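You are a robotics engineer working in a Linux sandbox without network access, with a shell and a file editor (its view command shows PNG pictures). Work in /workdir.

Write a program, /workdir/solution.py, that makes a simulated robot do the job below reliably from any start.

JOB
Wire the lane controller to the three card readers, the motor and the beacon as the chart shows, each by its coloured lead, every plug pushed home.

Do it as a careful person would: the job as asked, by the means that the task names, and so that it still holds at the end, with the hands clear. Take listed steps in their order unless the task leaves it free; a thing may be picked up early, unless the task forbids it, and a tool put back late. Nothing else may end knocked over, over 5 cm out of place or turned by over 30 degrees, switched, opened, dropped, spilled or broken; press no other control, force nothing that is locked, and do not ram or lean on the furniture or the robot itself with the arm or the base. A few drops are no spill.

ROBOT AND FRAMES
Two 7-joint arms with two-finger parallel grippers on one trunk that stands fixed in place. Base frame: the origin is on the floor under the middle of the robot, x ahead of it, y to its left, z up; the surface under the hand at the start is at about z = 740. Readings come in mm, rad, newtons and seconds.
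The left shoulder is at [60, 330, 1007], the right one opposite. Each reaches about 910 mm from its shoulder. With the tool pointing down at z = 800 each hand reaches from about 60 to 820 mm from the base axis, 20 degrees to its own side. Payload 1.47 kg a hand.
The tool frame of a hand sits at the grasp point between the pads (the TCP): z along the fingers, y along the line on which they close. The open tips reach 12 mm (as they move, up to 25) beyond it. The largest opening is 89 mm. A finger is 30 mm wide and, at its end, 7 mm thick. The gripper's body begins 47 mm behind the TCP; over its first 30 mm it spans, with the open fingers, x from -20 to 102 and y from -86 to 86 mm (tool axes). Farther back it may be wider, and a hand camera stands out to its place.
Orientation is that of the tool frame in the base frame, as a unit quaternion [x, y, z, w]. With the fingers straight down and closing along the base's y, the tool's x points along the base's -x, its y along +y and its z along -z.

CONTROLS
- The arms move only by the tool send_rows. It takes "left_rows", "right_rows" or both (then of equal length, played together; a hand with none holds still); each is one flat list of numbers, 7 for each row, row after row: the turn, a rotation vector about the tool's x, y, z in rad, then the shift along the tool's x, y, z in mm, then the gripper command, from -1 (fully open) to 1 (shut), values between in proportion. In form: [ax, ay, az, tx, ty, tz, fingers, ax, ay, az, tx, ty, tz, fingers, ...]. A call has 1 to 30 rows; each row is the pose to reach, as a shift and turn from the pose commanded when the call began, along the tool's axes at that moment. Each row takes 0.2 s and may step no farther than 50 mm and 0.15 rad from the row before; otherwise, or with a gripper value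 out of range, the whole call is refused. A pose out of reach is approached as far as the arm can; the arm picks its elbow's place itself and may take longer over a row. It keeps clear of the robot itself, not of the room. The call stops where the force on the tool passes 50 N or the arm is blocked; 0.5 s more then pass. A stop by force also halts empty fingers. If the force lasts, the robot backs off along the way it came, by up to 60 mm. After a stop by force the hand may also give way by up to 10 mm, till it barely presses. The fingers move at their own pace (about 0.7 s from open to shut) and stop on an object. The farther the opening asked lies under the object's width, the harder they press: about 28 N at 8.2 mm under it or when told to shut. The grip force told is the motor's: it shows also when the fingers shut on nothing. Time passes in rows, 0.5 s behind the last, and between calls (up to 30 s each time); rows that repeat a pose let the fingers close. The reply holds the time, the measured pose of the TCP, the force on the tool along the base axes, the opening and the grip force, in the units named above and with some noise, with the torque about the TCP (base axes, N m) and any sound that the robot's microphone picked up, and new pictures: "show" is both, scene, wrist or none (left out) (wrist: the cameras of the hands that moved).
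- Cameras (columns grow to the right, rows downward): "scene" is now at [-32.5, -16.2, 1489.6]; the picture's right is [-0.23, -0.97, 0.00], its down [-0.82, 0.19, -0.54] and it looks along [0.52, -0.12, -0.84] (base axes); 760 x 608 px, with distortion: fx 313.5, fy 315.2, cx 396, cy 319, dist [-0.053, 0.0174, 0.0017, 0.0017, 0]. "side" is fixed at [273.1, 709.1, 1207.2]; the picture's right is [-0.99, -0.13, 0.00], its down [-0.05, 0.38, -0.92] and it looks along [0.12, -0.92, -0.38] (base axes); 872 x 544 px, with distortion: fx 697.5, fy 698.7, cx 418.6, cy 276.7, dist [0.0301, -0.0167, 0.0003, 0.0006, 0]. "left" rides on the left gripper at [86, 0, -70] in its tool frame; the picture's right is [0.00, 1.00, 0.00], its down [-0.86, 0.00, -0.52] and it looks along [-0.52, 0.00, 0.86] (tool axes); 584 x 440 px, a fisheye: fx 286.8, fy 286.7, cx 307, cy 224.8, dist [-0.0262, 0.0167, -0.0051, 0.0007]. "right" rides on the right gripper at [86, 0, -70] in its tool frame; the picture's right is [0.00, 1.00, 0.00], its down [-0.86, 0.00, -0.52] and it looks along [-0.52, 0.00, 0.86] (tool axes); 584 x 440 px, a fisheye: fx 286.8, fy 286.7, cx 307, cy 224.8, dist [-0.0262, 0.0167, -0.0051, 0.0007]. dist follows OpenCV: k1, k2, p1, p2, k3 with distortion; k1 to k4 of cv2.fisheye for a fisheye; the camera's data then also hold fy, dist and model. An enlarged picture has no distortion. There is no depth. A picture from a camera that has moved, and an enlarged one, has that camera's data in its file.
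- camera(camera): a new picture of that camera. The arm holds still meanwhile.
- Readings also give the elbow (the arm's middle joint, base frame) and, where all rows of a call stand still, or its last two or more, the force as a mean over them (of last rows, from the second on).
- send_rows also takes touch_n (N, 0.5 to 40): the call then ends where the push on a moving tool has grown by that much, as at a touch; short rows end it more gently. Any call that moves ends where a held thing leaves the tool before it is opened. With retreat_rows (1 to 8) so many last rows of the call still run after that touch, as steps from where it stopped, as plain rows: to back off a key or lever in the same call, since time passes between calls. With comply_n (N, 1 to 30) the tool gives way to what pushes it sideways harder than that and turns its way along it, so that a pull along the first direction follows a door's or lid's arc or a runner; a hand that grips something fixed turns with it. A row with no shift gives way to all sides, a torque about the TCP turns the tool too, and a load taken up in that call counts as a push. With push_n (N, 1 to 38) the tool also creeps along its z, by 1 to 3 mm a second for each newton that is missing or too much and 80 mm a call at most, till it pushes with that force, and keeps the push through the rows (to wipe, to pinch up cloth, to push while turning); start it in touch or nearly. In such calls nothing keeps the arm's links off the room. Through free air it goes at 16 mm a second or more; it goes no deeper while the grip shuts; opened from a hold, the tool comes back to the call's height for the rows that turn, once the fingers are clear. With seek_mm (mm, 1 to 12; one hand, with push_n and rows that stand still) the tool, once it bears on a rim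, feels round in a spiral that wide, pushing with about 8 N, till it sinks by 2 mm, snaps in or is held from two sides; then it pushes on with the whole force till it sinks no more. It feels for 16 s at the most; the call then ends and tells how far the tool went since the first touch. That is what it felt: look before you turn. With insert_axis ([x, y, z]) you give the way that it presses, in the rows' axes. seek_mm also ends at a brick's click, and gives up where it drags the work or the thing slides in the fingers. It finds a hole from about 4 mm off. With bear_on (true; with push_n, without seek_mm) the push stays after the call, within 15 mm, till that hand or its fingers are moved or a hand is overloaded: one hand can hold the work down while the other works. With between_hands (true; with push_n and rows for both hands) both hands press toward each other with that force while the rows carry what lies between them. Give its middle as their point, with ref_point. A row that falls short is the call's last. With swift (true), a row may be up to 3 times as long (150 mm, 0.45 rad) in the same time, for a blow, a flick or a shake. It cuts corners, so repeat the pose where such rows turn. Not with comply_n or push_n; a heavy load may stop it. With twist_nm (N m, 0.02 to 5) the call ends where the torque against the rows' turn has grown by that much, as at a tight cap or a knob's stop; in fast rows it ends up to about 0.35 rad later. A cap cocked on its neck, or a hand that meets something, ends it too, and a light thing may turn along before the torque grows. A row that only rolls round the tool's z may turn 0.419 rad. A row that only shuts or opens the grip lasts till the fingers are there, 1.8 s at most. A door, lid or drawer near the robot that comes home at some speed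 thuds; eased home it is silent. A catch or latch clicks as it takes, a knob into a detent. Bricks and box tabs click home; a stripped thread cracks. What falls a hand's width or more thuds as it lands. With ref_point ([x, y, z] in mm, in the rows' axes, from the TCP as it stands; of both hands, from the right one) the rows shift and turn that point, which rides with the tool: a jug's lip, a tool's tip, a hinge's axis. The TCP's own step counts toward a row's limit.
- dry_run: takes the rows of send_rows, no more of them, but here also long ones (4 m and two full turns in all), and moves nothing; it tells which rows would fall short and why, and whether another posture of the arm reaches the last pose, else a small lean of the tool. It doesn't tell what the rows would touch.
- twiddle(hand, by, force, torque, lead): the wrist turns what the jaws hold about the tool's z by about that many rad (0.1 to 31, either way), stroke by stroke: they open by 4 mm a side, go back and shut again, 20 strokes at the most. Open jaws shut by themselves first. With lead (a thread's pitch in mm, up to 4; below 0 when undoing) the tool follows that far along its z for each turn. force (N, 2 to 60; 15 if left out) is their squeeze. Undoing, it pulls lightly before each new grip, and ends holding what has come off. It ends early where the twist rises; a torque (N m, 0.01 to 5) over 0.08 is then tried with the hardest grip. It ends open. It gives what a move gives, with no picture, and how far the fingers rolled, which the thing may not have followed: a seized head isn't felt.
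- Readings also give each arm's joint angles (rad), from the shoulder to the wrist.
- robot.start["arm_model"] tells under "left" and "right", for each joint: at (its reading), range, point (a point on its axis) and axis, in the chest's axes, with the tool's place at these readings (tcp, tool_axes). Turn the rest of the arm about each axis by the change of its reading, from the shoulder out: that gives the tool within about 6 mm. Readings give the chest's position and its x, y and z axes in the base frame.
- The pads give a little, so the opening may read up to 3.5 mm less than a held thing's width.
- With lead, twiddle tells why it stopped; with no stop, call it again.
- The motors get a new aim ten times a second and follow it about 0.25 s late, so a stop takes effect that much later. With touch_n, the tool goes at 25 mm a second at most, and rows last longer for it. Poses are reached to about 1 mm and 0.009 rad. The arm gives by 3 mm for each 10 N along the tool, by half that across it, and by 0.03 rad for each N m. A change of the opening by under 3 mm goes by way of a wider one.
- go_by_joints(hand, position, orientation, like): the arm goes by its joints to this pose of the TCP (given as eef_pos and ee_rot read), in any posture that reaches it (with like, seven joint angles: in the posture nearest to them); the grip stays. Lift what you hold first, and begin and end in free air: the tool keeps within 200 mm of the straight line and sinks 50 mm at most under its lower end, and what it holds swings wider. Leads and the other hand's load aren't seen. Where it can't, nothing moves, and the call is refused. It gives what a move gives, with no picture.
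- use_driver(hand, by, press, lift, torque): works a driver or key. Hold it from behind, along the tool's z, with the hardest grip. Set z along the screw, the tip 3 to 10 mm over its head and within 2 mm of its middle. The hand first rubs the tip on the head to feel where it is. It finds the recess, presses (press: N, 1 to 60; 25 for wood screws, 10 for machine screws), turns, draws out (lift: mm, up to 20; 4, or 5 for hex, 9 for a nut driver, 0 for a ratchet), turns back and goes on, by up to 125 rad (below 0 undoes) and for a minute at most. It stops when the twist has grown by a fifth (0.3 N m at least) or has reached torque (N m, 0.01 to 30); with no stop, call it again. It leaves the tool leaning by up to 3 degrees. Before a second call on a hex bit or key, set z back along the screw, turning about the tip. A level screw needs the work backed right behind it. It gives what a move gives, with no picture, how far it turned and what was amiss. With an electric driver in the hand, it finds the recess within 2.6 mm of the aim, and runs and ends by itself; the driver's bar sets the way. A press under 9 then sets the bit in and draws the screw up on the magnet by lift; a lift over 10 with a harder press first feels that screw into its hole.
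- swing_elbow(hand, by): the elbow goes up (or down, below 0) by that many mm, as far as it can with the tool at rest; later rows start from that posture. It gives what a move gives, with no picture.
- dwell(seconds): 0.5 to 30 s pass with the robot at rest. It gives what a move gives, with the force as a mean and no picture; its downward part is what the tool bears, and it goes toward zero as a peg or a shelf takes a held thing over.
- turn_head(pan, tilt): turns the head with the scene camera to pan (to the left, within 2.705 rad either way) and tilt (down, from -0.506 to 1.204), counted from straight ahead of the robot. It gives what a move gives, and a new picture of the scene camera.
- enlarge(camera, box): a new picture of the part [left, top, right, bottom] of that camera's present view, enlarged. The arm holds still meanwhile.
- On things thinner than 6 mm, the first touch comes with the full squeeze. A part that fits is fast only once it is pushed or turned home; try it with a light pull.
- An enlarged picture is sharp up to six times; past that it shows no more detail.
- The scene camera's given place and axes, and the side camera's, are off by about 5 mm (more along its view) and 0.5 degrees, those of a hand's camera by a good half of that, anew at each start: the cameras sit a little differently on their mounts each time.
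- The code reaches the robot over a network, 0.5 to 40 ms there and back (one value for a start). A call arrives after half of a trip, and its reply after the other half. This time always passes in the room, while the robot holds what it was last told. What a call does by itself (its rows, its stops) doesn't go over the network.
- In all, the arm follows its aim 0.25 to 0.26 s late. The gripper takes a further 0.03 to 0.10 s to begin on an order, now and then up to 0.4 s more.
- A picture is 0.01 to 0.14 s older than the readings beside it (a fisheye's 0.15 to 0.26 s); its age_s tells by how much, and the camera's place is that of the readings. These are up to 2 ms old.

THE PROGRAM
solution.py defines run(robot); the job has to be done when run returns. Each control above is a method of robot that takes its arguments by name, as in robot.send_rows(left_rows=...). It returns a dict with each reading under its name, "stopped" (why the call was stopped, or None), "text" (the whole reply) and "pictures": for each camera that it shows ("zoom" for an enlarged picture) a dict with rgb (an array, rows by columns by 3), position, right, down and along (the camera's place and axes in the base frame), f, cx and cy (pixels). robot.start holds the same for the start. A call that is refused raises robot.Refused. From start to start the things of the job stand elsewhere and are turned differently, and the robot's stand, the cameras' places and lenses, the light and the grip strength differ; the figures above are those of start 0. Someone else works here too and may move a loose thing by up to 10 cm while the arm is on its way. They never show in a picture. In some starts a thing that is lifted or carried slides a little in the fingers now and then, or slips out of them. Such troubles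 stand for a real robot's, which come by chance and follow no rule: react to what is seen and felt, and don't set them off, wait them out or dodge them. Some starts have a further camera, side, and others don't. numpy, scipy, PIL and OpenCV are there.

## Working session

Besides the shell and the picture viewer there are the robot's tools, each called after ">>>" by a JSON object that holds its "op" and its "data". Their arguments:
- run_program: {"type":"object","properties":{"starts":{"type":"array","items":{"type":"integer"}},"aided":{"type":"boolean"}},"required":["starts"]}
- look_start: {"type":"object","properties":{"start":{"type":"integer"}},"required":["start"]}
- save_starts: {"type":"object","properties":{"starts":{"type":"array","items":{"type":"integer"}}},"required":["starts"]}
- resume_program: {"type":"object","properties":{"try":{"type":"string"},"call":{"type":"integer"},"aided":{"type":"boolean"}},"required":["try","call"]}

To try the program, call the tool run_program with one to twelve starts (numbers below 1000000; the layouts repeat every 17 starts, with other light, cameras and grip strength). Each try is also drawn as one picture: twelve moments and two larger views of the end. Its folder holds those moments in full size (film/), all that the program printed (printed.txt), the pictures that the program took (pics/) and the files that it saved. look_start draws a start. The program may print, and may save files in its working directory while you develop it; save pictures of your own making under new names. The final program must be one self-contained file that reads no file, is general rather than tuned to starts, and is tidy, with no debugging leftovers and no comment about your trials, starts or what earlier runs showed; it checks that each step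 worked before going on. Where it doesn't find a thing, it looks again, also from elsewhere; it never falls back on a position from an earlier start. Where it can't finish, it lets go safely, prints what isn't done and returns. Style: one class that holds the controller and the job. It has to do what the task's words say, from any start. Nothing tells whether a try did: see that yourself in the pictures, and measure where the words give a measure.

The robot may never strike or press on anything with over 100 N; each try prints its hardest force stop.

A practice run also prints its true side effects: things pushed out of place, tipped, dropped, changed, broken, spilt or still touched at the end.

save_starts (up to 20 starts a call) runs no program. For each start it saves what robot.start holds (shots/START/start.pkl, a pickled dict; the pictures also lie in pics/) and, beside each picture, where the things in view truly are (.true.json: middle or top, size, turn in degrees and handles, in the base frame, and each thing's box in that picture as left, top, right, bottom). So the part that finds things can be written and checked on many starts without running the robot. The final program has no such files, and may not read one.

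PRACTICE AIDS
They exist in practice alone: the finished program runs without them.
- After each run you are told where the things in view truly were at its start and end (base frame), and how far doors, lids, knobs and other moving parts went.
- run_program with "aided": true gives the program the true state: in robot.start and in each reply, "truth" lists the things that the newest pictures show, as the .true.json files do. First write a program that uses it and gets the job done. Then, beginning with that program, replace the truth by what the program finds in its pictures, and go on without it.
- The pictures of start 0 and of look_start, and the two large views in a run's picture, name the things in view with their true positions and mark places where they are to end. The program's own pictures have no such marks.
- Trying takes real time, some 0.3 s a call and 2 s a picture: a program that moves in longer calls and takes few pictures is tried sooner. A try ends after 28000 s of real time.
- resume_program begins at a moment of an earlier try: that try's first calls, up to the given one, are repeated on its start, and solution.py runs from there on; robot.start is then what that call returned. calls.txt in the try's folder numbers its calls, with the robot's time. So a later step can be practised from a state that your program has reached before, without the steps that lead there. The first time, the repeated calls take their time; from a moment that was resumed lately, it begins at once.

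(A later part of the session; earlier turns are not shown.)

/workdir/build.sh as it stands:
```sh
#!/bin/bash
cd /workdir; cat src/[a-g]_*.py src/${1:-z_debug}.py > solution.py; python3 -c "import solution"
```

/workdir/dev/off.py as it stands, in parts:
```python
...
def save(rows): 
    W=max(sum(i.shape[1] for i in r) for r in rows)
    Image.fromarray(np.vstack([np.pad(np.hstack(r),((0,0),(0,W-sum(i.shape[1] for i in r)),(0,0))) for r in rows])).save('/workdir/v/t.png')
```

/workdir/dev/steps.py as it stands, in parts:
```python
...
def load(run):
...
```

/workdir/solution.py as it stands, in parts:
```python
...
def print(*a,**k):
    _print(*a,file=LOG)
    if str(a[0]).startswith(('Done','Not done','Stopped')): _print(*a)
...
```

>>> {"op": "run_program", "data": {"starts": [1200,1217,1234,1251,1268,1285]}}

```text
start 1200: the program ran to its end; ended at 648 s after 326 calls; force stops 0; side effects: none; picture: runs/048_start1200/film.png
truly, at the start (base frame, mm): yellow lead middle [650.0, 191.0, 743.0]; yellow plug middle [632.0, 53.0, 747.0], turned -179.0 degrees; yellow plug middle [672.0, 54.0, 747.0], turned -179.0 degrees; green lead middle [478.0, 383.0, 745.0]; green plug middle [427.0, 254.0, 747.0], turned 171.0 degrees; green plug middle [465.0, 245.0, 747.0], turned 164.0 degrees; blue lead middle [494.0, 339.0, 753.0]; blue plug middle [514.0, 185.0, 748.0], turned -120.0 degrees; blue plug middle [555.0, 198.0, 748.0], turned -114.0 degrees; red lead middle [372.0, -70.0, 736.0]; red plug middle [430.0, 54.0, 747.0], turned -34.0 degrees; red plug middle [463.0, 31.0, 747.0], turned -34.0 degrees; orange lead middle [642.0, -183.0, 743.0]; orange plug middle [577.0, -66.0, 747.0], turned 28.0 degrees; orange plug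 middle [612.0, -47.0, 747.0], turned 28.0 degrees
truly, at the end (base frame, mm): yellow lead middle [654.0, 306.0, 761.0]; yellow plug middle [702.0, 350.0, 780.0], turned -90.0 degrees; yellow plug middle [702.0, 172.0, 781.0], turned -90.0 degrees; green lead middle [571.0, 197.0, 757.0]; green plug middle [702.0, 126.0, 780.0], turned -91.0 degrees; green plug middle [702.0, 270.0, 780.0], turned -90.0 degrees; blue lead middle [603.0, 256.0, 767.0]; blue plug middle [702.0, 80.0, 780.0], turned 90.0 degrees; blue plug middle [702.0, 430.0, 780.0], turned 91.0 degrees; red lead middle [589.0, -108.0, 762.0]; red plug middle [700.0, 34.0, 781.0], turned -90.0 degrees; red plug middle [701.0, -250.0, 780.0], turned -90.0 degrees; orange lead middle [570.0, -64.0, 757.0]; orange plug middle [701.0, -12.0, 781.0], turned -90.0 degrees; orange plug middle [701.0, -130.0, 780.0], turned -90.0 degrees
Done: every plug is home.
steps 13 tows 2 setbacks 1 leant 0 refused 0

start 1217: the program ran to its end; ended at 653 s after 326 calls; force stops 0; side effects: none; picture: runs/048_start1217/film.png
truly, at the start (base frame, mm): yellow lead middle [650.0, 191.0, 743.0]; yellow plug middle [632.0, 53.0, 747.0], turned -179.0 degrees; yellow plug middle [672.0, 54.0, 747.0], turned -179.0 degrees; green lead middle [478.0, 383.0, 745.0]; green plug middle [427.0, 254.0, 747.0], turned 171.0 degrees; green plug middle [465.0, 245.0, 747.0], turned 164.0 degrees; blue lead middle [494.0, 339.0, 753.0]; blue plug middle [514.0, 185.0, 748.0], turned -120.0 degrees; blue plug middle [555.0, 198.0, 748.0], turned -114.0 degrees; red lead middle [372.0, -70.0, 736.0]; red plug middle [430.0, 54.0, 747.0], turned -34.0 degrees; red plug middle [463.0, 31.0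, 747.0], turned -34.0 degrees; orange lead middle [642.0, -183.0, 743.0]; orange plug middle [577.0, -66.0, 747.0], turned 28.0 degrees; orange plug middle [612.0, -47.0, 747.0], turned 28.0 degrees
truly, at the end (base frame, mm): yellow lead middle [654.0, 305.0, 760.0]; yellow plug middle [702.0, 350.0, 780.0], turned -90.0 degrees; yellow plug middle [702.0, 172.0, 781.0], turned -90.0 degrees; green lead middle [571.0, 199.0, 757.0]; green plug middle [702.0, 126.0, 780.0], turned -90.0 degrees; green plug middle [702.0, 270.0, 780.0], turned -90.0 degrees; blue lead middle [603.0, 255.0, 767.0]; blue plug middle [702.0, 80.0, 780.0], turned 90.0 degrees; blue plug middle [702.0, 430.0, 780.0], turned 90.0 degrees; red lead middle [588.0, -108.0, 762.0]; red plug middle [700.0, 34.0, 781.0], turned -90.0 degrees; red plug middle [700.0, -250.0, 781.0], turned -91.0 degrees; orange lead middle [570.0, -64.0, 757.0]; orange plug middle [700.0, -12.0, 781.0], turned -90.0 degrees; orange plug middle [701.0, -130.0, 780.0], turned -90.0 degrees
Done: every plug is home.
steps 13 tows 2 setbacks 1 leant 0 refused 0

start 1234: the program ran to its end; ended at 664 s after 326 calls; force stops 0; side effects: none; picture: runs/048_start1234/film.png
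truly, at the start (base frame, mm): yellow lead middle [650.0, 191.0, 743.0]; yellow plug middle [632.0, 53.0, 747.0], turned -179.0 degrees; yellow plug middle [672.0, 54.0, 747.0], turned -179.0 degrees; green lead middle [478.0, 383.0, 745.0]; green plug middle [427.0, 254.0, 747.0], turned 171.0 degrees; green plug middle [465.0, 245.0, 747.0], turned 164.0 degrees; blue lead middle [494.0, 339.0, 753.0]; blue plug middle [514.0, 185.0, 748.0], turned -120.0 degrees; blue plug middle [555.0, 198.0, 748.0], turned -114.0 degrees; red lead middle [372.0, -70.0, 736.0]; red plug middle [430.0, 54.0, 747.0], turned -34.0 degrees; red plug middle [463.0, 31.0, 747.0], turned -34.0 degrees; orange lead middle [642.0, -183.0, 743.0]; orange plug middle [577.0, -66.0, 747.0], turned 28.0 degrees; orange plug middle [612.0, -47.0, 747.0], turned 28.0 degrees
truly, at the end (base frame, mm): yellow lead middle [654.0, 305.0, 760.0]; yellow plug middle [702.0, 350.0, 780.0], turned -90.0 degrees; yellow plug middle [702.0, 172.0, 781.0], turned -90.0 degrees; green lead middle [571.0, 203.0, 757.0]; green plug middle [702.0, 126.0, 780.0], turned -91.0 degrees; green plug middle [702.0, 270.0, 780.0], turned -90.0 degrees; blue lead middle [602.0, 256.0, 767.0]; blue plug middle [702.0, 80.0, 781.0], turned 90.0 degrees; blue plug middle [702.0, 430.0, 780.0], turned 91.0 degrees; red lead middle [589.0, -108.0, 762.0]; red plug middle [701.0, 34.0, 781.0], turned -90.0 degrees; red plug middle [701.0, -250.0, 780.0], turned -90.0 degrees; orange lead middle [570.0, -64.0, 757.0]; orange plug middle [701.0, -12.0, 781.0], turned -90.0 degrees; orange plug middle [701.0, -130.0, 780.0], turned -90.0 degrees
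Done: every plug is home.
steps 13 tows 2 setbacks 1 leant 0 refused 0

start 1251: the program ran to its end; ended at 680 s after 343 calls; force stops 0; side effects: none; picture: runs/048_start1251/film.png
truly, at the start (base frame, mm): yellow lead middle [650.0, 191.0, 743.0]; yellow plug middle [632.0, 53.0, 747.0], turned -179.0 degrees; yellow plug middle [672.0, 54.0, 747.0], turned -179.0 degrees; green lead middle [478.0, 383.0, 745.0]; green plug middle [427.0, 254.0, 747.0], turned 171.0 degrees; green plug middle [465.0, 245.0, 747.0], turned 164.0 degrees; blue lead middle [494.0, 339.0, 753.0]; blue plug middle [514.0, 185.0, 748.0], turned -120.0 degrees; blue plug middle [555.0, 198.0, 748.0], turned -114.0 degrees; red lead middle [372.0, -70.0, 736.0]; red plug middle [430.0, 54.0, 747.0], turned -34.0 degrees; red plug middle [463.0, 31.0, 747.0], turned -34.0 degrees; orange lead middle [642.0, -183.0, 743.0]; orange plug middle [577.0, -66.0, 747.0], turned 28.0 degrees; orange plug middle [612.0, -47.0, 747.0], turned 28.0 degrees
truly, at the end (base frame, mm): yellow lead middle [653.0, 301.0, 761.0]; yellow plug middle [703.0, 350.0, 780.0], turned -90.0 degrees; yellow plug middle [702.0, 172.0, 781.0], turned -90.0 degrees; green lead middle [571.0, 201.0, 757.0]; green plug middle [702.0, 126.0, 780.0], turned -90.0 degrees; green plug middle [702.0, 270.0, 780.0], turned -90.0 degrees; blue lead middle [602.0, 256.0, 767.0]; blue plug middle [702.0, 80.0, 781.0], turned 90.0 degrees; blue plug middle [702.0, 430.0, 780.0], turned 90.0 degrees; red lead middle [588.0, -108.0, 762.0]; red plug middle [701.0, 34.0, 780.0], turned -89.0 degrees; red plug middle [701.0, -250.0, 780.0], turned -90.0 degrees; orange lead middle [570.0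, -65.0, 758.0]; orange plug middle [700.0, -12.0, 781.0], turned -90.0 degrees; orange plug middle [701.0, -130.0, 780.0], turned -90.0 degrees
Done: every plug is home.
steps 14 tows 2 setbacks 2 leant 0 refused 0

start 1268: the program ran to its end; ended at 654 s after 326 calls; force stops 0; side effects: none; picture: runs/048_start1268/film.png
truly, at the start (base frame, mm): yellow lead middle [650.0, 191.0, 743.0]; yellow plug middle [632.0, 53.0, 747.0], turned -179.0 degrees; yellow plug middle [672.0, 54.0, 747.0], turned -179.0 degrees; green lead middle [478.0, 383.0, 745.0]; green plug middle [427.0, 254.0, 747.0], turned 171.0 degrees; green plug middle [465.0, 245.0, 747.0], turned 164.0 degrees; blue lead middle [494.0, 339.0, 753.0]; blue plug middle [514.0, 185.0, 748.0], turned -120.0 degrees; blue plug middle [555.0, 198.0, 748.0], turned -114.0 degrees; red lead middle [372.0, -70.0, 736.0]; red plug middle [430.0, 54.0, 747.0], turned -34.0 degrees; red plug middle [463.0, 31.0, 747.0], turned -34.0 degrees; orange lead middle [642.0, -183.0, 743.0]; orange plug middle [577.0, -66.0, 747.0], turned 28.0 degrees; orange plug middle [612.0, -47.0, 747.0], turned 28.0 degrees
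truly, at the end (base frame, mm): yellow lead middle [654.0, 304.0, 761.0]; yellow plug middle [702.0, 350.0, 780.0], turned -90.0 degrees; yellow plug middle [702.0, 172.0, 781.0], turned -90.0 degrees; green lead middle [571.0, 199.0, 757.0]; green plug middle [702.0, 126.0, 781.0], turned -90.0 degrees; green plug middle [702.0, 270.0, 780.0], turned -90.0 degrees; blue lead middle [603.0, 255.0, 767.0]; blue plug middle [702.0, 80.0, 781.0], turned 90.0 degrees; blue plug middle [702.0, 430.0, 780.0], turned 91.0 degrees; red lead middle [589.0, -108.0, 762.0]; red plug middle [700.0, 34.0, 781.0], turned -90.0 degrees; red plug middle [701.0, -250.0, 780.0], turned -90.0 degrees; orange lead middle [570.0, -64.0, 758.0]; orange plug middle [700.0, -12.0, 781.0], turned -90.0 degrees; orange plug middle [700.0, -130.0, 781.0], turned -90.0 degrees
Done: every plug is home.
steps 13 tows 2 setbacks 1 leant 0 refused 0

start 1285: the program ran to its end; ended at 637 s after 326 calls; force stops 0; side effects: none; picture: runs/048_start1285/film.png
truly, at the start (base frame, mm): yellow lead middle [650.0, 191.0, 743.0]; yellow plug middle [632.0, 53.0, 747.0], turned -179.0 degrees; yellow plug middle [672.0, 54.0, 747.0], turned -179.0 degrees; green lead middle [478.0, 383.0, 745.0]; green plug middle [427.0, 254.0, 747.0], turned 171.0 degrees; green plug middle [465.0, 245.0, 747.0], turned 164.0 degrees; blue lead middle [494.0, 339.0, 753.0]; blue plug middle [514.0, 185.0, 748.0], turned -120.0 degrees; blue plug middle [555.0, 198.0, 748.0], turned -114.0 degrees; red lead middle [372.0, -70.0, 736.0]; red plug middle [430.0, 54.0, 747.0], turned -34.0 degrees; red plug middle [463.0, 31.0, 747.0], turned -34.0 degrees; orange lead middle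 [642.0, -183.0, 743.0]; orange plug middle [577.0, -66.0, 747.0], turned 28.0 degrees; orange plug middle [612.0, -47.0, 747.0], turned 28.0 degrees
truly, at the end (base frame, mm): yellow lead middle [655.0, 306.0, 760.0]; yellow plug middle [702.0, 350.0, 780.0], turned -90.0 degrees; yellow plug middle [702.0, 172.0, 780.0], turned -90.0 degrees; green lead middle [571.0, 197.0, 757.0]; green plug middle [702.0, 126.0, 780.0], turned -90.0 degrees; green plug middle [702.0, 270.0, 780.0], turned -90.0 degrees; blue lead middle [603.0, 256.0, 766.0]; blue plug middle [702.0, 80.0, 780.0], turned 90.0 degrees; blue plug middle [702.0, 430.0, 780.0], turned 90.0 degrees; red lead middle [589.0, -108.0, 762.0]; red plug middle [700.0, 34.0, 781.0], turned -90.0 degrees; red plug middle [701.0, -250.0, 780.0], turned -90.0 degrees; orange lead middle [570.0, -64.0, 757.0]; orange plug middle [701.0, -12.0, 780.0], turned -90.0 degrees; orange plug middle [701.0, -130.0, 780.0], turned -90.0 degrees
Done: every plug is home.
steps 13 tows 2 setbacks 1 leant 0 refused 0
```

```bash
cd /workdir && ./build.sh z_final && rm -rf src_v8 && cp -r src src_v8 && awk 'length>120' solution.py; wc -l solution.py; python3 - <<'E'
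import ast,re,collections
src=open('/workdir/solution.py').read(); t=ast.parse(src)
words=collections.Counter(re.findall(r'[A-Za-z_]\w*',src))
defs=[n.name for n in ast.walk(t) if isinstance(n,(ast.FunctionDef,ast.ClassDef))]
defs+=[x.id for n in t.body if isinstance(n,ast.Assign) for x in n.targets if isinstance(x,ast.Name)]
defs+=[(a.asname or a.name) for n in t.body if isinstance(n,(ast.Import,ast.ImportFrom)) for a in n.names]
print('unused:',[d for d in defs if words[d]<2])
for f in ast.walk(t):
    if isinstance(f,ast.FunctionDef):
        st={n.id for n in ast.walk(f) if isinstance(n,ast.Name) and isinstance(n.ctx,ast.Store)}|{a.arg for a in f.args.args}
        ld={n.id for n in ast.walk(f) if isinstance(n,ast.Name) and isinstance(n.ctx,ast.Load)}
        u=st-ld-{'_','self'}
        if u: print(f.name,u)
print('open/print:',[l.strip() for l in src.split('\n') if re.search(r'\b(open|print)\(',l)])
print([ (n,n%17) for n in range(34000,34017)])
E
sed -n '/def hidden/,/# ---- The job/p' solution.py
```

```text
1288 solution.py
unused: ['run', '__init__']
open/print: ['print(f"Setback: {trouble}.")', 'print(f"Stopped: {trouble}.")', 'print(f"Not done: these leads aren\'t wired: {\', \'.join(left or HUES)}.")', 'print("Done: every plug is home.")']
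[(34000, 0), (34001, 1), (34002, 2), (34003, 3), (34004, 4), (34005, 5), (34006, 6), (34007, 7), (34008, 8), (34009, 9), (34010, 10), (34011, 11), (34012, 12), (34013, 13), (34014, 14), (34015, 15), (34016, 16)]
    def hidden(self, plug, others):
        """How much of a plug's half of its lead lies under the leads of some other plugs."""
        course = self.trace(plug, LEAD_REACH // 2)[:, :3]
        line = np.linspace(course[:-1], course[1:], TRACE_STEP, endpoint=False).reshape(1, -1, 3)
        return sum((self.sample(self.overview, colour, line)[0] > 0.5).sum()
                   for colour in {other.colour for other in others})

    def loops_round(self, plug, others):
        """Whether a plug's lead passes under and over another one, round which wiring it would draw a noose."""
        pairs = (pair for pair in combinations(others, 2) if pair[0].colour == pair[1].colour)
        return any(self.hidden(plug, pair) > 2 and all(self.hidden(end, [plug]) > 2 for end in pair) for pair in pairs)

    def rank(self, pair, plugs):
        """When a lead is to be wired, the lower the sooner.

        One that is begun goes first, then those near the boxes. One waits that would catch a loose lead in a
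        noose, that lies under a loose lead, or that would come to hang over a loose plug.
        """
        colour, loose = pair[0].colour, [plug for plug in pair if not plug.socket]
        others = [plug for plug in plugs if not plug.socket and plug.colour != colour]
        if len(loose) < 2:
            waits = any(self.loops_round(plug, others) for plug in loose)
            return 800 if waits else -400 - 150 * (colour == self.last_colour)
        return (80 * sum(plug.covered for plug in pair) - max(self.depth(plug.pose[:3]) for plug in pair)
                + 90 * sum(gaps([plug.pose], self.drape(colour))[0] < 25 for plug in others)
                + min(8 * sum(self.hidden(plug, others) for plug in pair), 100))

    def next_step(self, plugs):
        """The next plug to wire or, if the lead whose turn it is has none that can be taken, to tow."""
        tasks = []
        for colour in self.wiring:
            pair = [plug for plug in plugs if plug.colour == colour]
            failed = [step for step in self.setbacks if step.plug.colour == colour]
            rank = self.rank(pair, plugs) + 15 * len(failed) ** 2 if pair else 0
            for plug, mate in permutations(pair, 2):
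                if plug.socket and plug.socket.wired:
                    continue
                wiring = self.plan_wiring(plug, mate)
                if wiring:
                    doubt = 100 * plug.covered + 500 * max(0.8 - plug.fit, 0)
                    tasks.append((rank + wiring.cost + doubt, wiring, plug, mate))
                if not plug.socket:
                    tows_failed = sum(not step.socket and apart(step.plug.pose, plug.pose) < 30 for step in failed)
                    delay = 220 if wiring else 70 + 0.3 * max(self.depth(plug.pose[:3]) + 100, 0)
                    tasks.append((rank + delay + 90 * tows_failed, None, plug, mate))
        for _, wiring, plug, mate in sorted(tasks, key=lambda task: task[0]):
            step = wiring or self.plan_tow(plug, mate) or plug.covered and self.plan_tow(self.far_end(mate), mate)
            if step:
                return step
        return None

    # ---- The job
```

>>> {"op": "run_program", "data": {"starts": [34000,51001,68002,85003,102004,119005,136006,153007,170008,187009,204010,221011]}}

```text
start 34000: the program ran to its end; ended at 589 s after 295 calls; force stops 0; side effects: none; picture: runs/049_start34000/film.png
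truly, at the start (base frame, mm): yellow lead middle [485.0, 57.0, 743.0]; yellow plug middle [472.0, -81.0, 747.0], turned -177.0 degrees; yellow plug middle [512.0, -79.0, 747.0], turned -177.0 degrees; green lead middle [318.0, -9.0, 747.0]; green plug middle [281.0, -141.0, 747.0], turned 172.0 degrees; green plug middle [320.0, -147.0, 747.0], turned 172.0 degrees; blue lead middle [317.0, 145.0, 743.0]; blue plug middle [359.0, -6.0, 747.0], turned -157.0 degrees; blue plug middle [396.0, 10.0, 747.0], turned -157.0 degrees; red lead middle [338.0, -366.0, 743.0]; red plug middle [328.0, -229.0, 747.0], turned -4.0 degrees; red plug middle [368.0, -232.0, 747.0], turned -4.0 degrees; orange lead middle [397.0, -296.0, 743.0]; orange plug middle [420.0, -158.0, 747.0], turned -37.0 degrees; orange plug middle [452.0, -182.0, 747.0], turned -37.0 degrees
truly, at the end (base frame, mm): yellow lead middle [450.0, 74.0, 769.0]; yellow plug middle [552.0, 150.0, 780.0], turned -89.0 degrees; yellow plug middle [552.0, -28.0, 780.0], turned -90.0 degrees; green lead middle [419.0, 1.0, 762.0]; green plug middle [552.0, -74.0, 781.0], turned -90.0 degrees; green plug middle [552.0, 70.0, 780.0], turned -90.0 degrees; blue lead middle [429.0, 62.0, 758.0]; blue plug middle [552.0, -120.0, 780.0], turned -90.0 degrees; blue plug middle [552.0, 230.0, 780.0], turned -90.0 degrees; red lead middle [439.0, -308.0, 762.0]; red plug middle [551.0, -166.0, 781.0], turned -90.0 degrees; red plug middle [551.0, -450.0, 780.0], turned -90.0 degrees; orange lead middle [423.0, -294.0, 757.0]; orange plug middle [551.0, -212.0, 780.0], turned -90.0 degrees; orange plug middle [551.0, -330.0, 780.0], turned -90.0 degrees
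Setback: a lead lies across the blue plug.
Done: every plug is home.

start 51001: the program ran to its end; ended at 585 s after 301 calls; force stops 0; side effects: none; picture: runs/049_start51001/film.png
truly, at the start (base frame, mm): yellow lead middle [666.0, 214.0, 743.0]; yellow plug middle [644.0, 76.0, 747.0], turned 176.0 degrees; yellow plug middle [674.0, 79.0, 747.0], turned 180.0 degrees; green lead middle [492.0, 24.0, 743.0]; green plug middle [456.0, -95.0, 747.0], turned 147.0 degrees; green plug middle [490.0, -116.0, 747.0], turned 147.0 degrees; blue lead middle [590.0, 236.0, 743.0]; blue plug middle [520.0, 96.0, 747.0], turned 161.0 degrees; blue plug middle [558.0, 83.0, 747.0], turned 161.0 degrees; red lead middle [583.0, -204.0, 743.0]; red plug middle [594.0, -67.0, 747.0], turned -13.0 degrees; red plug middle [631.0, -77.0, 747.0], turned -15.0 degrees; orange lead middle [613.0, -321.0, 743.0]; orange plug middle [651.0, -189.0, 747.0], turned -17.0 degrees; orange plug middle [675.0, -202.0, 747.0], turned -28.0 degrees
truly, at the end (base frame, mm): yellow lead middle [587.0, 117.0, 759.0]; yellow plug middle [702.0, 200.0, 780.0], turned -90.0 degrees; yellow plug middle [702.0, 22.0, 781.0], turned -90.0 degrees; green lead middle [573.0, 29.0, 760.0]; green plug middle [702.0, -23.0, 781.0], turned -90.0 degrees; green plug middle [702.0, 120.0, 780.0], turned -90.0 degrees; blue lead middle [580.0, 106.0, 759.0]; blue plug middle [702.0, -69.0, 780.0], turned -91.0 degrees; blue plug middle [702.0, 280.0, 780.0], turned -89.0 degrees; red lead middle [591.0, -254.0, 761.0]; red plug middle [701.0, -116.0, 781.0], turned -90.0 degrees; red plug middle [701.0, -400.0, 781.0], turned -90.0 degrees; orange lead middle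 [582.0, -254.0, 758.0]; orange plug middle [701.0, -280.0, 780.0], turned -90.0 degrees; orange plug middle [701.0, -162.0, 780.0], turned -89.0 degrees
Done: every plug is home.

start 68002: the program ran to its end; ended at 599 s after 304 calls; force stops 0; side effects: none; picture: runs/049_start68002/film.png
truly, at the start (base frame, mm): yellow lead middle [542.0, 330.0, 743.0]; yellow plug middle [560.0, 192.0, 747.0], turned -165.0 degrees; yellow plug middle [598.0, 203.0, 747.0], turned -165.0 degrees; green lead middle [374.0, 264.0, 744.0]; green plug middle [322.0, 140.0, 747.0], turned 176.0 degrees; green plug middle [363.0, 120.0, 747.0], turned 167.0 degrees; blue lead middle [398.0, 288.0, 745.0]; blue plug middle [420.0, 132.0, 747.0], turned -166.0 degrees; blue plug middle [458.0, 144.0, 747.0], turned -165.0 degrees; red lead middle [441.0, -117.0, 743.0]; red plug middle [387.0, 10.0, 747.0], turned 15.0 degrees; red plug middle [426.0, 20.0, 747.0], turned 15.0 degrees; orange lead middle [523.0, -95.0, 743.0]; orange plug middle [522.0, 42.0, 747.0], turned -8.0 degrees; orange plug middle [562.0, 37.0, 747.0], turned -8.0 degrees
truly, at the end (base frame, mm): yellow lead middle [494.0, 284.0, 756.0]; yellow plug middle [602.0, 351.0, 780.0], turned -90.0 degrees; yellow plug middle [602.0, 173.0, 780.0], turned -91.0 degrees; green lead middle [470.0, 203.0, 763.0]; green plug middle [602.0, 126.0, 781.0], turned -90.0 degrees; green plug middle [602.0, 270.0, 780.0], turned -90.0 degrees; blue lead middle [506.0, 258.0, 764.0]; blue plug middle [602.0, 80.0, 780.0], turned -91.0 degrees; blue plug middle [602.0, 430.0, 780.0], turned -89.0 degrees; red lead middle [506.0, -110.0, 774.0]; red plug middle [600.0, 34.0, 781.0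], turned -90.0 degrees; red plug middle [601.0, -250.0, 781.0], turned -90.0 degrees; orange lead middle [520.0, -140.0, 777.0]; orange plug middle [601.0, -130.0, 780.0], turned -90.0 degrees; orange plug middle [601.0, -12.0, 780.0], turned -89.0 degrees
Done: every plug is home.

start 85003: the program ran to its end; ended at 692 s after 361 calls; force stops 0; side effects: none; picture: runs/049_start85003/film.png
truly, at the start (base frame, mm): yellow lead middle [596.0, 38.0, 743.0]; yellow plug middle [600.0, -103.0, 747.0], turned -151.0 degrees; yellow plug middle [635.0, -84.0, 747.0], turned -151.0 degrees; green lead middle [452.0, 238.0, 743.0]; green plug middle [452.0, 98.0, 747.0], turned -172.0 degrees; green plug middle [491.0, 104.0, 747.0], turned -172.0 degrees; blue lead middle [552.0, 148.0, 743.0]; blue plug middle [527.0, -7.0, 747.0], turned 178.0 degrees; blue plug middle [567.0, -8.0, 747.0], turned 178.0 degrees; red lead middle [482.0, -255.0, 743.0]; red plug middle [490.0, -118.0, 747.0], turned -12.0 degrees; red plug middle [529.0, -126.0, 747.0], turned -12.0 degrees; orange lead middle [616.0, -335.0, 743.0]; orange plug middle [559.0, -210.0, 747.0], turned 16.0 degrees; orange plug middle [598.0, -199.0, 747.0], turned 16.0 degrees
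truly, at the end (base frame, mm): yellow lead middle [588.0, 112.0, 758.0]; yellow plug middle [702.0, 22.0, 780.0], turned -90.0 degrees; yellow plug middle [702.0, 200.0, 780.0], turned -89.0 degrees; green lead middle [582.0, 44.0, 762.0]; green plug middle [702.0, 120.0, 780.0], turned -89.0 degrees; green plug middle [702.0, -24.0, 781.0], turned -90.0 degrees; blue lead middle [604.0, 139.0, 756.0]; blue plug middle [703.0, -69.0, 780.0], turned -90.0 degrees; blue plug middle [702.0, 280.0, 780.0], turned -90.0 degrees; red lead middle [588.0, -258.0, 763.0]; red plug middle [701.0, -116.0, 781.0], turned -90.0 degrees; red plug middle [701.0, -400.0, 780.0], turned -90.0 degrees; orange lead middle [570.0, -230.0, 757.0]; orange plug middle [701.0, -162.0, 780.0], turned -89.0 degrees; orange plug middle [701.0, -280.0, 780.0], turned -90.0 degrees
Setback: a lead lies across the green plug.
Setback: a lead lies across the green plug.
Setback: a lead lies across the green plug.
Setback: a lead lies across the green plug.
Done: every plug is home.

start 102004: the program ran to its end; ended at 695 s after 347 calls; force stops 0; side effects: none; picture: runs/049_start102004/film.png
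truly, at the start (base frame, mm): yellow lead middle [582.0, 287.0, 743.0]; yellow plug middle [535.0, 164.0, 747.0], turned 154.0 degrees; yellow plug middle [571.0, 146.0, 747.0], turned 154.0 degrees; green lead middle [278.0, 52.0, 739.0]; green plug middle [326.0, -79.0, 747.0], turned -152.0 degrees; green plug middle [361.0, -60.0, 747.0], turned -152.0 degrees; blue lead middle [525.0, 130.0, 743.0]; blue plug middle [556.0, 17.0, 747.0], turned 154.0 degrees; blue plug middle [592.0, 0.0, 747.0], turned 154.0 degrees; red lead middle [517.0, -323.0, 743.0]; red plug middle [488.0, -189.0, 747.0], turned 4.0 degrees; red plug middle [528.0, -186.0, 747.0], turned 4.0 degrees; orange lead middle [425.0, -151.0, 743.0]; orange plug middle [411.0, -14.0, 747.0], turned -3.0 degrees; orange plug middle [451.0, -16.0, 747.0], turned -3.0 degrees
truly, at the end (base frame, mm): yellow lead middle [484.0, 141.0, 763.0]; yellow plug middle [602.0, 250.0, 780.0], turned -90.0 degrees; yellow plug middle [602.0, 72.0, 780.0], turned -90.0 degrees; green lead middle [470.0, 111.0, 763.0]; green plug middle [602.0, 26.0, 781.0], turned -90.0 degrees; green plug middle [602.0, 170.0, 780.0], turned -90.0 degrees; blue lead middle [497.0, 151.0, 763.0]; blue plug middle [602.0, -19.0, 780.0], turned -91.0 degrees; blue plug middle [602.0, 330.0, 780.0], turned -90.0 degrees; red lead middle [489.0, -208.0, 760.0]; red plug middle [601.0, -66.0, 781.0], turned -90.0 degrees; red plug middle [601.0, -350.0, 780.0], turned -90.0 degrees; orange lead middle [469.0, -174.0, 760.0]; orange plug middle [601.0, -112.0, 781.0], turned -90.0 degrees; orange plug middle [601.0, -230.0, 781.0], turned -90.0 degrees
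Setback: a lead lies against the blue plug.
Done: every plug is home.

start 119005: the program ran to its end; ended at 574 s after 293 calls; force stops 1, the hardest at 50 N; side effects: none; picture: runs/049_start119005/film.png
truly, at the start (base frame, mm): yellow lead middle [499.0, 94.0, 743.0]; yellow plug middle [539.0, -40.0, 747.0], turned -154.0 degrees; yellow plug middle [575.0, -21.0, 747.0], turned -156.0 degrees; green lead middle [309.0, 163.0, 743.0]; green plug middle [311.0, 24.0, 747.0], turned -171.0 degrees; green plug middle [351.0, 30.0, 747.0], turned -171.0 degrees; blue lead middle [456.0, 191.0, 744.0]; blue plug middle [397.0, 47.0, 747.0], turned 165.0 degrees; blue plug middle [433.0, 36.0, 747.0], turned 171.0 degrees; red lead middle [327.0, -243.0, 743.0]; red plug middle [324.0, -106.0, 747.0], turned -7.0 degrees; red plug middle [364.0, -111.0, 747.0], turned -7.0 degrees; orange lead middle [502.0, -398.0, 743.0]; orange plug middle [502.0, -261.0, 747.0], turned -8.0 degrees; orange plug middle [542.0, -267.0, 747.0], turned -8.0 degrees
truly, at the end (base frame, mm): yellow lead middle [493.0, 118.0, 758.0]; yellow plug middle [602.0, 200.0, 780.0], turned -89.0 degrees; yellow plug middle [602.0, 22.0, 780.0], turned -91.0 degrees; green lead middle [470.0, 50.0, 760.0]; green plug middle [602.0, -24.0, 781.0], turned -90.0 degrees; green plug middle [602.0, 120.0, 780.0], turned -90.0 degrees; blue lead middle [480.0, 106.0, 759.0]; blue plug middle [602.0, -69.0, 780.0], turned -92.0 degrees; blue plug middle [602.0, 280.0, 780.0], turned -89.0 degrees; red lead middle [488.0, -258.0, 763.0]; red plug middle [600.0, -116.0, 781.0], turned -90.0 degrees; red plug middle [601.0, -400.0, 780.0], turned -91.0 degrees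; orange lead middle [469.0, -222.0, 758.0]; orange plug middle [600.0, -162.0, 781.0], turned -90.0 degrees; orange plug middle [600.0, -280.0, 780.0], turned -90.0 degrees
Setback: the left hand has no room there.
Done: every plug is home.

start 136006: the program ran to its end; ended at 583 s after 300 calls; force stops 0; side effects: none; picture: runs/049_start136006/film.png
truly, at the start (base frame, mm): yellow lead middle [685.0, 290.0, 751.0]; yellow plug middle [641.0, 162.0, 747.0], turned 163.0 degrees; yellow plug middle [680.0, 150.0, 747.0], turned 163.0 degrees; green lead middle [384.0, 303.0, 740.0]; green plug middle [431.0, 172.0, 747.0], turned -152.0 degrees; green plug middle [466.0, 190.0, 747.0], turned -152.0 degrees; blue lead middle [601.0, 261.0, 743.0]; blue plug middle [521.0, 127.0, 747.0], turned 157.0 degrees; blue plug middle [557.0, 111.0, 747.0], turned 157.0 degrees; red lead middle [502.0, -267.0, 743.0]; red plug middle [492.0, -130.0, 747.0], turned -4.0 degrees; red plug middle [532.0, -133.0, 747.0], turned -4.0 degrees; orange lead middle [584.0, -121.0, 743.0]; orange plug middle [592.0, 18.0, 747.0], turned -19.0 degrees; orange plug middle [630.0, 5.0, 747.0], turned -19.0 degrees
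truly, at the end (base frame, mm): yellow lead middle [597.0, 229.0, 758.0]; yellow plug middle [702.0, 300.0, 780.0], turned -90.0 degrees; yellow plug middle [702.0, 122.0, 780.0], turned -90.0 degrees; green lead middle [570.0, 151.0, 761.0]; green plug middle [702.0, 76.0, 781.0], turned -90.0 degrees; green plug middle [702.0, 220.0, 780.0], turned -90.0 degrees; blue lead middle [598.0, 206.0, 762.0]; blue plug middle [702.0, 30.0, 780.0], turned -90.0 degrees; blue plug middle [702.0, 380.0, 780.0], turned -90.0 degrees; red lead middle [604.0, -176.0, 759.0]; red plug middle [701.0, -16.0, 780.0], turned -89.0 degrees; red plug middle [701.0, -300.0, 780.0], turned -90.0 degrees; orange lead middle [572.0, -126.0, 758.0]; orange plug middle [700.0, -62.0, 781.0], turned -90.0 degrees; orange plug middle [700.0, -179.0, 781.0], turned -91.0 degrees
Done: every plug is home.

start 153007: the program ran to its end; ended at 521 s after 271 calls; force stops 0; side effects: none; picture: runs/049_start153007/film.png
truly, at the start (base frame, mm): yellow lead middle [466.0, 182.0, 743.0]; yellow plug middle [500.0, 45.0, 747.0], turned -144.0 degrees; yellow plug middle [532.0, 68.0, 747.0], turned -144.0 degrees; green lead middle [316.0, 181.0, 743.0]; green plug middle [327.0, 43.0, 747.0], turned -167.0 degrees; green plug middle [366.0, 52.0, 747.0], turned -167.0 degrees; blue lead middle [399.0, 280.0, 743.0]; blue plug middle [396.0, 124.0, 747.0], turned -174.0 degrees; blue plug middle [436.0, 128.0, 747.0], turned -174.0 degrees; red lead middle [459.0, -141.0, 743.0]; red plug middle [387.0, -24.0, 747.0], turned 21.0 degrees; red plug middle [424.0, -8.0, 747.0], turned 23.0 degrees; orange lead middle [423.0, -201.0, 745.0]; orange plug middle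 [483.0, -81.0, 747.0], turned -35.0 degrees; orange plug middle [516.0, -96.0, 747.0], turned -37.0 degrees
truly, at the end (base frame, mm): yellow lead middle [476.0, 230.0, 757.0]; yellow plug middle [602.0, 123.0, 780.0], turned -91.0 degrees; yellow plug middle [602.0, 300.0, 780.0], turned -90.0 degrees; green lead middle [470.0, 151.0, 760.0]; green plug middle [602.0, 76.0, 781.0], turned -90.0 degrees; green plug middle [602.0, 220.0, 780.0], turned -90.0 degrees; blue lead middle [480.0, 206.0, 759.0]; blue plug middle [602.0, 30.0, 780.0], turned -90.0 degrees; blue plug middle [602.0, 380.0, 780.0], turned -90.0 degrees; red lead middle [508.0, -157.0, 767.0]; red plug middle [600.0, -16.0, 781.0], turned -90.0 degrees; red plug middle [601.0, -300.0, 781.0], turned -90.0 degrees; orange lead middle [476.0, -150.0, 756.0]; orange plug middle [600.0, -62.0, 780.0], turned -88.0 degrees; orange plug middle [600.0, -180.0, 780.0], turned -90.0 degrees
Done: every plug is home.

start 170008: the program ran to its end; ended at 532 s after 269 calls; force stops 0; side effects: none; picture: runs/049_start170008/film.png
truly, at the start (base frame, mm): yellow lead middle [468.0, 156.0, 743.0]; yellow plug middle [447.0, 19.0, 747.0], turned 179.0 degrees; yellow plug middle [487.0, 18.0, 747.0], turned -179.0 degrees; green lead middle [309.0, 228.0, 743.0]; green plug middle [279.0, 92.0, 747.0], turned 176.0 degrees; green plug middle [319.0, 89.0, 747.0], turned 176.0 degrees; blue lead middle [503.0, 68.0, 743.0]; blue plug middle [441.0, -76.0, 747.0], turned 164.0 degrees; blue plug middle [480.0, -87.0, 747.0], turned 164.0 degrees; red lead middle [421.0, -306.0, 743.0]; red plug middle [396.0, -171.0, 747.0], turned 2.0 degrees; red plug middle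 [436.0, -169.0, 747.0], turned 2.0 degrees; orange lead middle [330.0, -149.0, 743.0]; orange plug middle [356.0, -14.0, 747.0], turned -19.0 degrees; orange plug middle [394.0, -27.0, 747.0], turned -19.0 degrees
truly, at the end (base frame, mm): yellow lead middle [432.0, 174.0, 758.0]; yellow plug middle [552.0, 73.0, 780.0], turned -92.0 degrees; yellow plug middle [552.0, 250.0, 780.0], turned -90.0 degrees; green lead middle [419.0, 102.0, 763.0]; green plug middle [552.0, 26.0, 780.0], turned -90.0 degrees; green plug middle [552.0, 170.0, 780.0], turned -90.0 degrees; blue lead middle [475.0, 145.0, 768.0]; blue plug middle [552.0, -20.0, 781.0], turned -90.0 degrees; blue plug middle [552.0, 330.0, 780.0], turned -90.0 degrees; red lead middle [439.0, -208.0, 761.0]; red plug middle [550.0, -66.0, 781.0], turned -90.0 degrees; red plug middle [550.0, -350.0, 780.0], turned -90.0 degrees; orange lead middle [419.0, -174.0, 761.0]; orange plug middle [550.0, -112.0, 781.0], turned -90.0 degrees; orange plug middle [550.0, -230.0, 780.0], turned -90.0 degrees
Done: every plug is home.

start 187009: the program ran to its end; ended at 877 s after 463 calls; force stops 0; side effects: none; picture: runs/049_start187009/film.png
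truly, at the start (base frame, mm): yellow lead middle [531.0, 165.0, 743.0]; yellow plug middle [523.0, 27.0, 747.0], turned -175.0 degrees; yellow plug middle [563.0, 30.0, 747.0], turned -175.0 degrees; green lead middle [352.0, 216.0, 743.0]; green plug middle [339.0, 77.0, 747.0], turned -177.0 degrees; green plug middle [379.0, 79.0, 747.0], turned -177.0 degrees; blue lead middle [478.0, 58.0, 743.0]; blue plug middle [519.0, -47.0, 747.0], turned 153.0 degrees; blue plug middle [555.0, -65.0, 747.0], turned 153.0 degrees; red lead middle [360.0, -270.0, 743.0]; red plug middle [391.0, -136.0, 747.0], turned -21.0 degrees; red plug middle [428.0, -151.0, 747.0], turned -21.0 degrees; orange lead middle [593.0, -270.0, 743.0]; orange plug middle [551.0, -150.0, 747.0], turned 30.0 degrees; orange plug middle [586.0, -130.0, 747.0], turned 30.0 degrees
truly, at the end (base frame, mm): yellow lead middle [488.0, 113.0, 759.0]; yellow plug middle [602.0, 200.0, 780.0], turned -89.0 degrees; yellow plug middle [602.0, 23.0, 780.0], turned -92.0 degrees; green lead middle [470.0, 51.0, 761.0]; green plug middle [602.0, -24.0, 781.0], turned -90.0 degrees; green plug middle [602.0, 120.0, 780.0], turned -90.0 degrees; blue lead middle [515.0, 89.0, 763.0]; blue plug middle [602.0, 280.0, 780.0], turned -90.0 degrees; blue plug middle [602.0, -70.0, 780.0], turned -91.0 degrees; red lead middle [489.0, -258.0, 760.0]; red plug middle [601.0, -116.0, 781.0], turned -90.0 degrees; red plug middle [601.0, -400.0, 780.0], turned -90.0 degrees; orange lead middle [478.0, -223.0, 762.0]; orange plug middle [600.0, -280.0, 781.0], turned -90.0 degrees; orange plug middle [601.0, -162.0, 781.0], turned -90.0 degrees
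Setback: the blue lead doesn't lie free where it was to be pinched.
Setback: the blue lead doesn't lie free where it was to be pinched.
Setback: the right hand met something.
Setback: the right hand met something.
Setback: the right hand met something.
Setback: the right hand met something.
Done: every plug is home.

start 204010: the program ran to its end; ended at 1362 s after 855 calls; force stops 0; side effects: none; picture: runs/049_start204010/film.png
truly, at the start (base frame, mm): yellow lead middle [650.0, 192.0, 743.0]; yellow plug middle [632.0, 54.0, 747.0], turned -179.0 degrees; yellow plug middle [672.0, 54.0, 747.0], turned -179.0 degrees; green lead middle [478.0, 383.0, 745.0]; green plug middle [427.0, 254.0, 747.0], turned 171.0 degrees; green plug middle [465.0, 245.0, 747.0], turned 164.0 degrees; blue lead middle [493.0, 339.0, 753.0]; blue plug middle [514.0, 185.0, 748.0], turned -120.0 degrees; blue plug middle [555.0, 198.0, 748.0], turned -114.0 degrees; red lead middle [372.0, -70.0, 736.0]; red plug middle [430.0, 54.0, 747.0], turned -34.0 degrees; red plug middle [463.0, 31.0, 747.0], turned -34.0 degrees; orange lead middle [642.0, -183.0, 743.0]; orange plug middle [577.0, -66.0, 747.0], turned 28.0 degrees; orange plug middle [612.0, -47.0, 747.0], turned 28.0 degrees
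truly, at the end (base frame, mm): yellow lead middle [654.0, 305.0, 761.0]; yellow plug middle [702.0, 350.0, 780.0], turned -90.0 degrees; yellow plug middle [702.0, 172.0, 781.0], turned -90.0 degrees; green lead middle [571.0, 199.0, 757.0]; green plug middle [702.0, 126.0, 780.0], turned -90.0 degrees; green plug middle [702.0, 270.0, 780.0], turned -90.0 degrees; blue lead middle [602.0, 256.0, 767.0]; blue plug middle [702.0, 80.0, 781.0], turned 90.0 degrees; blue plug middle [702.0, 430.0, 780.0], turned 91.0 degrees; red lead middle [589.0, -108.0, 759.0]; red plug middle [701.0, 34.0, 780.0], turned -90.0 degrees; red plug middle [701.0, -250.0, 780.0], turned -90.0 degrees; orange lead middle [640.0, -201.0, 749.0]; orange plug middle [701.0, -130.0, 780.0], turned -90.0 degrees; orange plug middle [641.0, -66.0, 747.0], turned 26.0 degrees
it was seen.
Setback: the orange plug isn't where it was seen.
Setback: the orange plug isn't where it was seen.
Setback: a lead lies across the blue plug.
Setback: the orange plug isn't where it was seen.
Setback: the orange lead doesn't lie free where it was to be pinched.
Setback: a lead lies across the orange plug.
Setback: the orange plug isn't where it was seen.
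Setback: the orange lead doesn't lie free where it was to be pinched.
Setback: a lead lies across the orange plug.
Setback: the orange lead isn't where it was seen.
Setback: the orange lead doesn't lie free where it was to be pinched.
Setback: the orange lead doesn't lie free where it was to be pinched.
Setback: the orange lead doesn't lie free where it was to be pinched.
Setback: the orange plug isn't where it was seen.
Setback: the orange plug isn't where it was seen.
Setback: the orange lead isn't where it was seen.
Setback: the orange lead doesn't lie free where it was to be pinched.
Setback: the orange plug isn't where it was seen.
Setback: a lead lies across the orange plug.
Setback: a lead lies across the orange plug.
Setback: the orange lead doesn't lie free where it was to be pinched.
Setback: the orange lead doesn't lie free where it was to be pinched.
Setback: a lead lies across the orange plug.
Setback: the orange lead doesn't lie free where it was to be pinched.
Setback: a lead lies across the orange plug.
Setback: the orange lead isn't where it was seen.
Setback: a lead lies across the orange plug.
Setback: a lead lies across the orange plug.
Setback: the orange lead doesn't lie free where it was to be pinched.
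Setback: the orange lead doesn't lie free where it was to be pinched.
Setback: the orange lead doesn't lie free where it was to be pinched.
Setback: the orange lead doesn't lie free where it was to be pinched.
Setback: a lead lies across the orange plug.
Setback: a lead lies across the orange plug.
Setback: a lead lies across the orange plug.
Setback: a lead lies across the orange plug.
Setback: a lead lies across the orange plug.
Setback: a lead lies across the orange plug.
Setback: a lead lies across the orange plug.
Setback: a lead lies across the orange plug.
Setback: a lead lies across the orange plug.
Setback: a lead lies across the orange plug.
Setback: a lead lies across the orange plug.
Setback: a lead lies across the orange plug.
Setback: a lead lies across the orange plug.
Setback: a lead lies across the orange plug.
Not done: these leads aren't wired: orange.

start 221011: the program ran to its end; ended at 554 s after 283 calls; force stops 0; side effects: none; picture: runs/049_start221011/film.png
truly, at the start (base frame, mm): yellow lead middle [498.0, 185.0, 743.0]; yellow plug middle [532.0, 47.0, 747.0], turned -160.0 degrees; yellow plug middle [567.0, 67.0, 747.0], turned -155.0 degrees; green lead middle [395.0, 205.0, 744.0]; green plug middle [336.0, 79.0, 747.0], turned 160.0 degrees; green plug middle [371.0, 69.0, 749.0], turned 161.0 degrees; blue lead middle [402.0, 94.0, 743.0]; blue plug middle [476.0, -43.0, 747.0], turned -145.0 degrees; blue plug middle [510.0, -20.0, 747.0], turned -145.0 degrees; red lead middle [413.0, -206.0, 743.0]; red plug middle [354.0, -82.0, 747.0], turned 17.0 degrees; red plug middle [392.0, -71.0, 747.0], turned 17.0 degrees; orange lead middle [514.0, -317.0, 743.0]; orange plug middle [498.0,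 -180.0, 747.0], turned -2.0 degrees; orange plug middle [538.0, -181.0, 747.0], turned -2.0 degrees
truly, at the end (base frame, mm): yellow lead middle [474.0, 161.0, 757.0]; yellow plug middle [602.0, 72.0, 780.0], turned -90.0 degrees; yellow plug middle [602.0, 250.0, 780.0], turned -90.0 degrees; green lead middle [470.0, 101.0, 761.0]; green plug middle [602.0, 26.0, 781.0], turned -90.0 degrees; green plug middle [602.0, 170.0, 780.0], turned -91.0 degrees; blue lead middle [480.0, 156.0, 760.0]; blue plug middle [602.0, -19.0, 781.0], turned -90.0 degrees; blue plug middle [602.0, 330.0, 780.0], turned -89.0 degrees; red lead middle [498.0, -212.0, 759.0]; red plug middle [600.0, -66.0, 781.0], turned -90.0 degrees; red plug middle [601.0, -350.0, 781.0], turned -90.0 degrees; orange lead middle [470.0, -181.0, 758.0]; orange plug middle [600.0, -112.0, 781.0], turned -90.0 degrees; orange plug middle [601.0, -230.0, 780.0], turned -90.0 degrees
Done: every plug is home.
```

```bash
cd /workdir && head -8 runs/049_start204010/printed.txt; rm -f v/t.png; python3 - <<'E'
import glob,json,numpy as np
from PIL import Image, ImageDraw
run='049_start204010'
P=sorted(glob.glob(f'runs/{run}/pics/*_zoom.png'),key=lambda p:int(p.split('/')[-1].split('_')[0]))
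P=[p for p in P if int(p.split('/')[-1].split('_')[0])>60]
ims=[]
for p in P[:24]:
    z=json.load(open(p[:-4]+'.json'))['position']
    if z[2]>1400 and int(p.split('/')[-1][:3])+1 in [int(q.split('/')[-1][:3]) for q in P]: continue
    im=Image.open(p).convert('RGB'); im.thumbnail((460,370)); b=Image.new('RGB',(460,370)); b.paste(im); ImageDraw.Draw(b).text((3,3),p.split('/')[-1],fill=(255,0,255)); ims.append(np.array(b))
ims=ims[:16]
while len(ims)%4: ims.append(ims[0]*0)
Image.fromarray(np.vstack([np.hstack(ims[i:i+4]) for i in range(0,len(ims),4)])).save('v/t.png')
E
grep -n -i "force\|stopp" runs/049_start119005/calls.txt | head; head -5 runs/049_start119005/calls.txt
```

```text
Setback: the orange plug isn't where it was seen.
Setback: the orange plug isn't where it was seen.
Setback: the orange plug isn't where it was seen.
Setback: a lead lies across the blue plug.
Setback: the orange plug isn't where it was seen.
Setback: the orange lead doesn't lie free where it was to be pinched.
Setback: a lead lies across the orange plug.
Setback: the orange plug isn't where it was seen.
1 3.3 s go_by_joints
2 6.2 s go_by_joints
3 7.2 s turn_head
4 7.3 s enlarge
5 7.6 s enlarge
```

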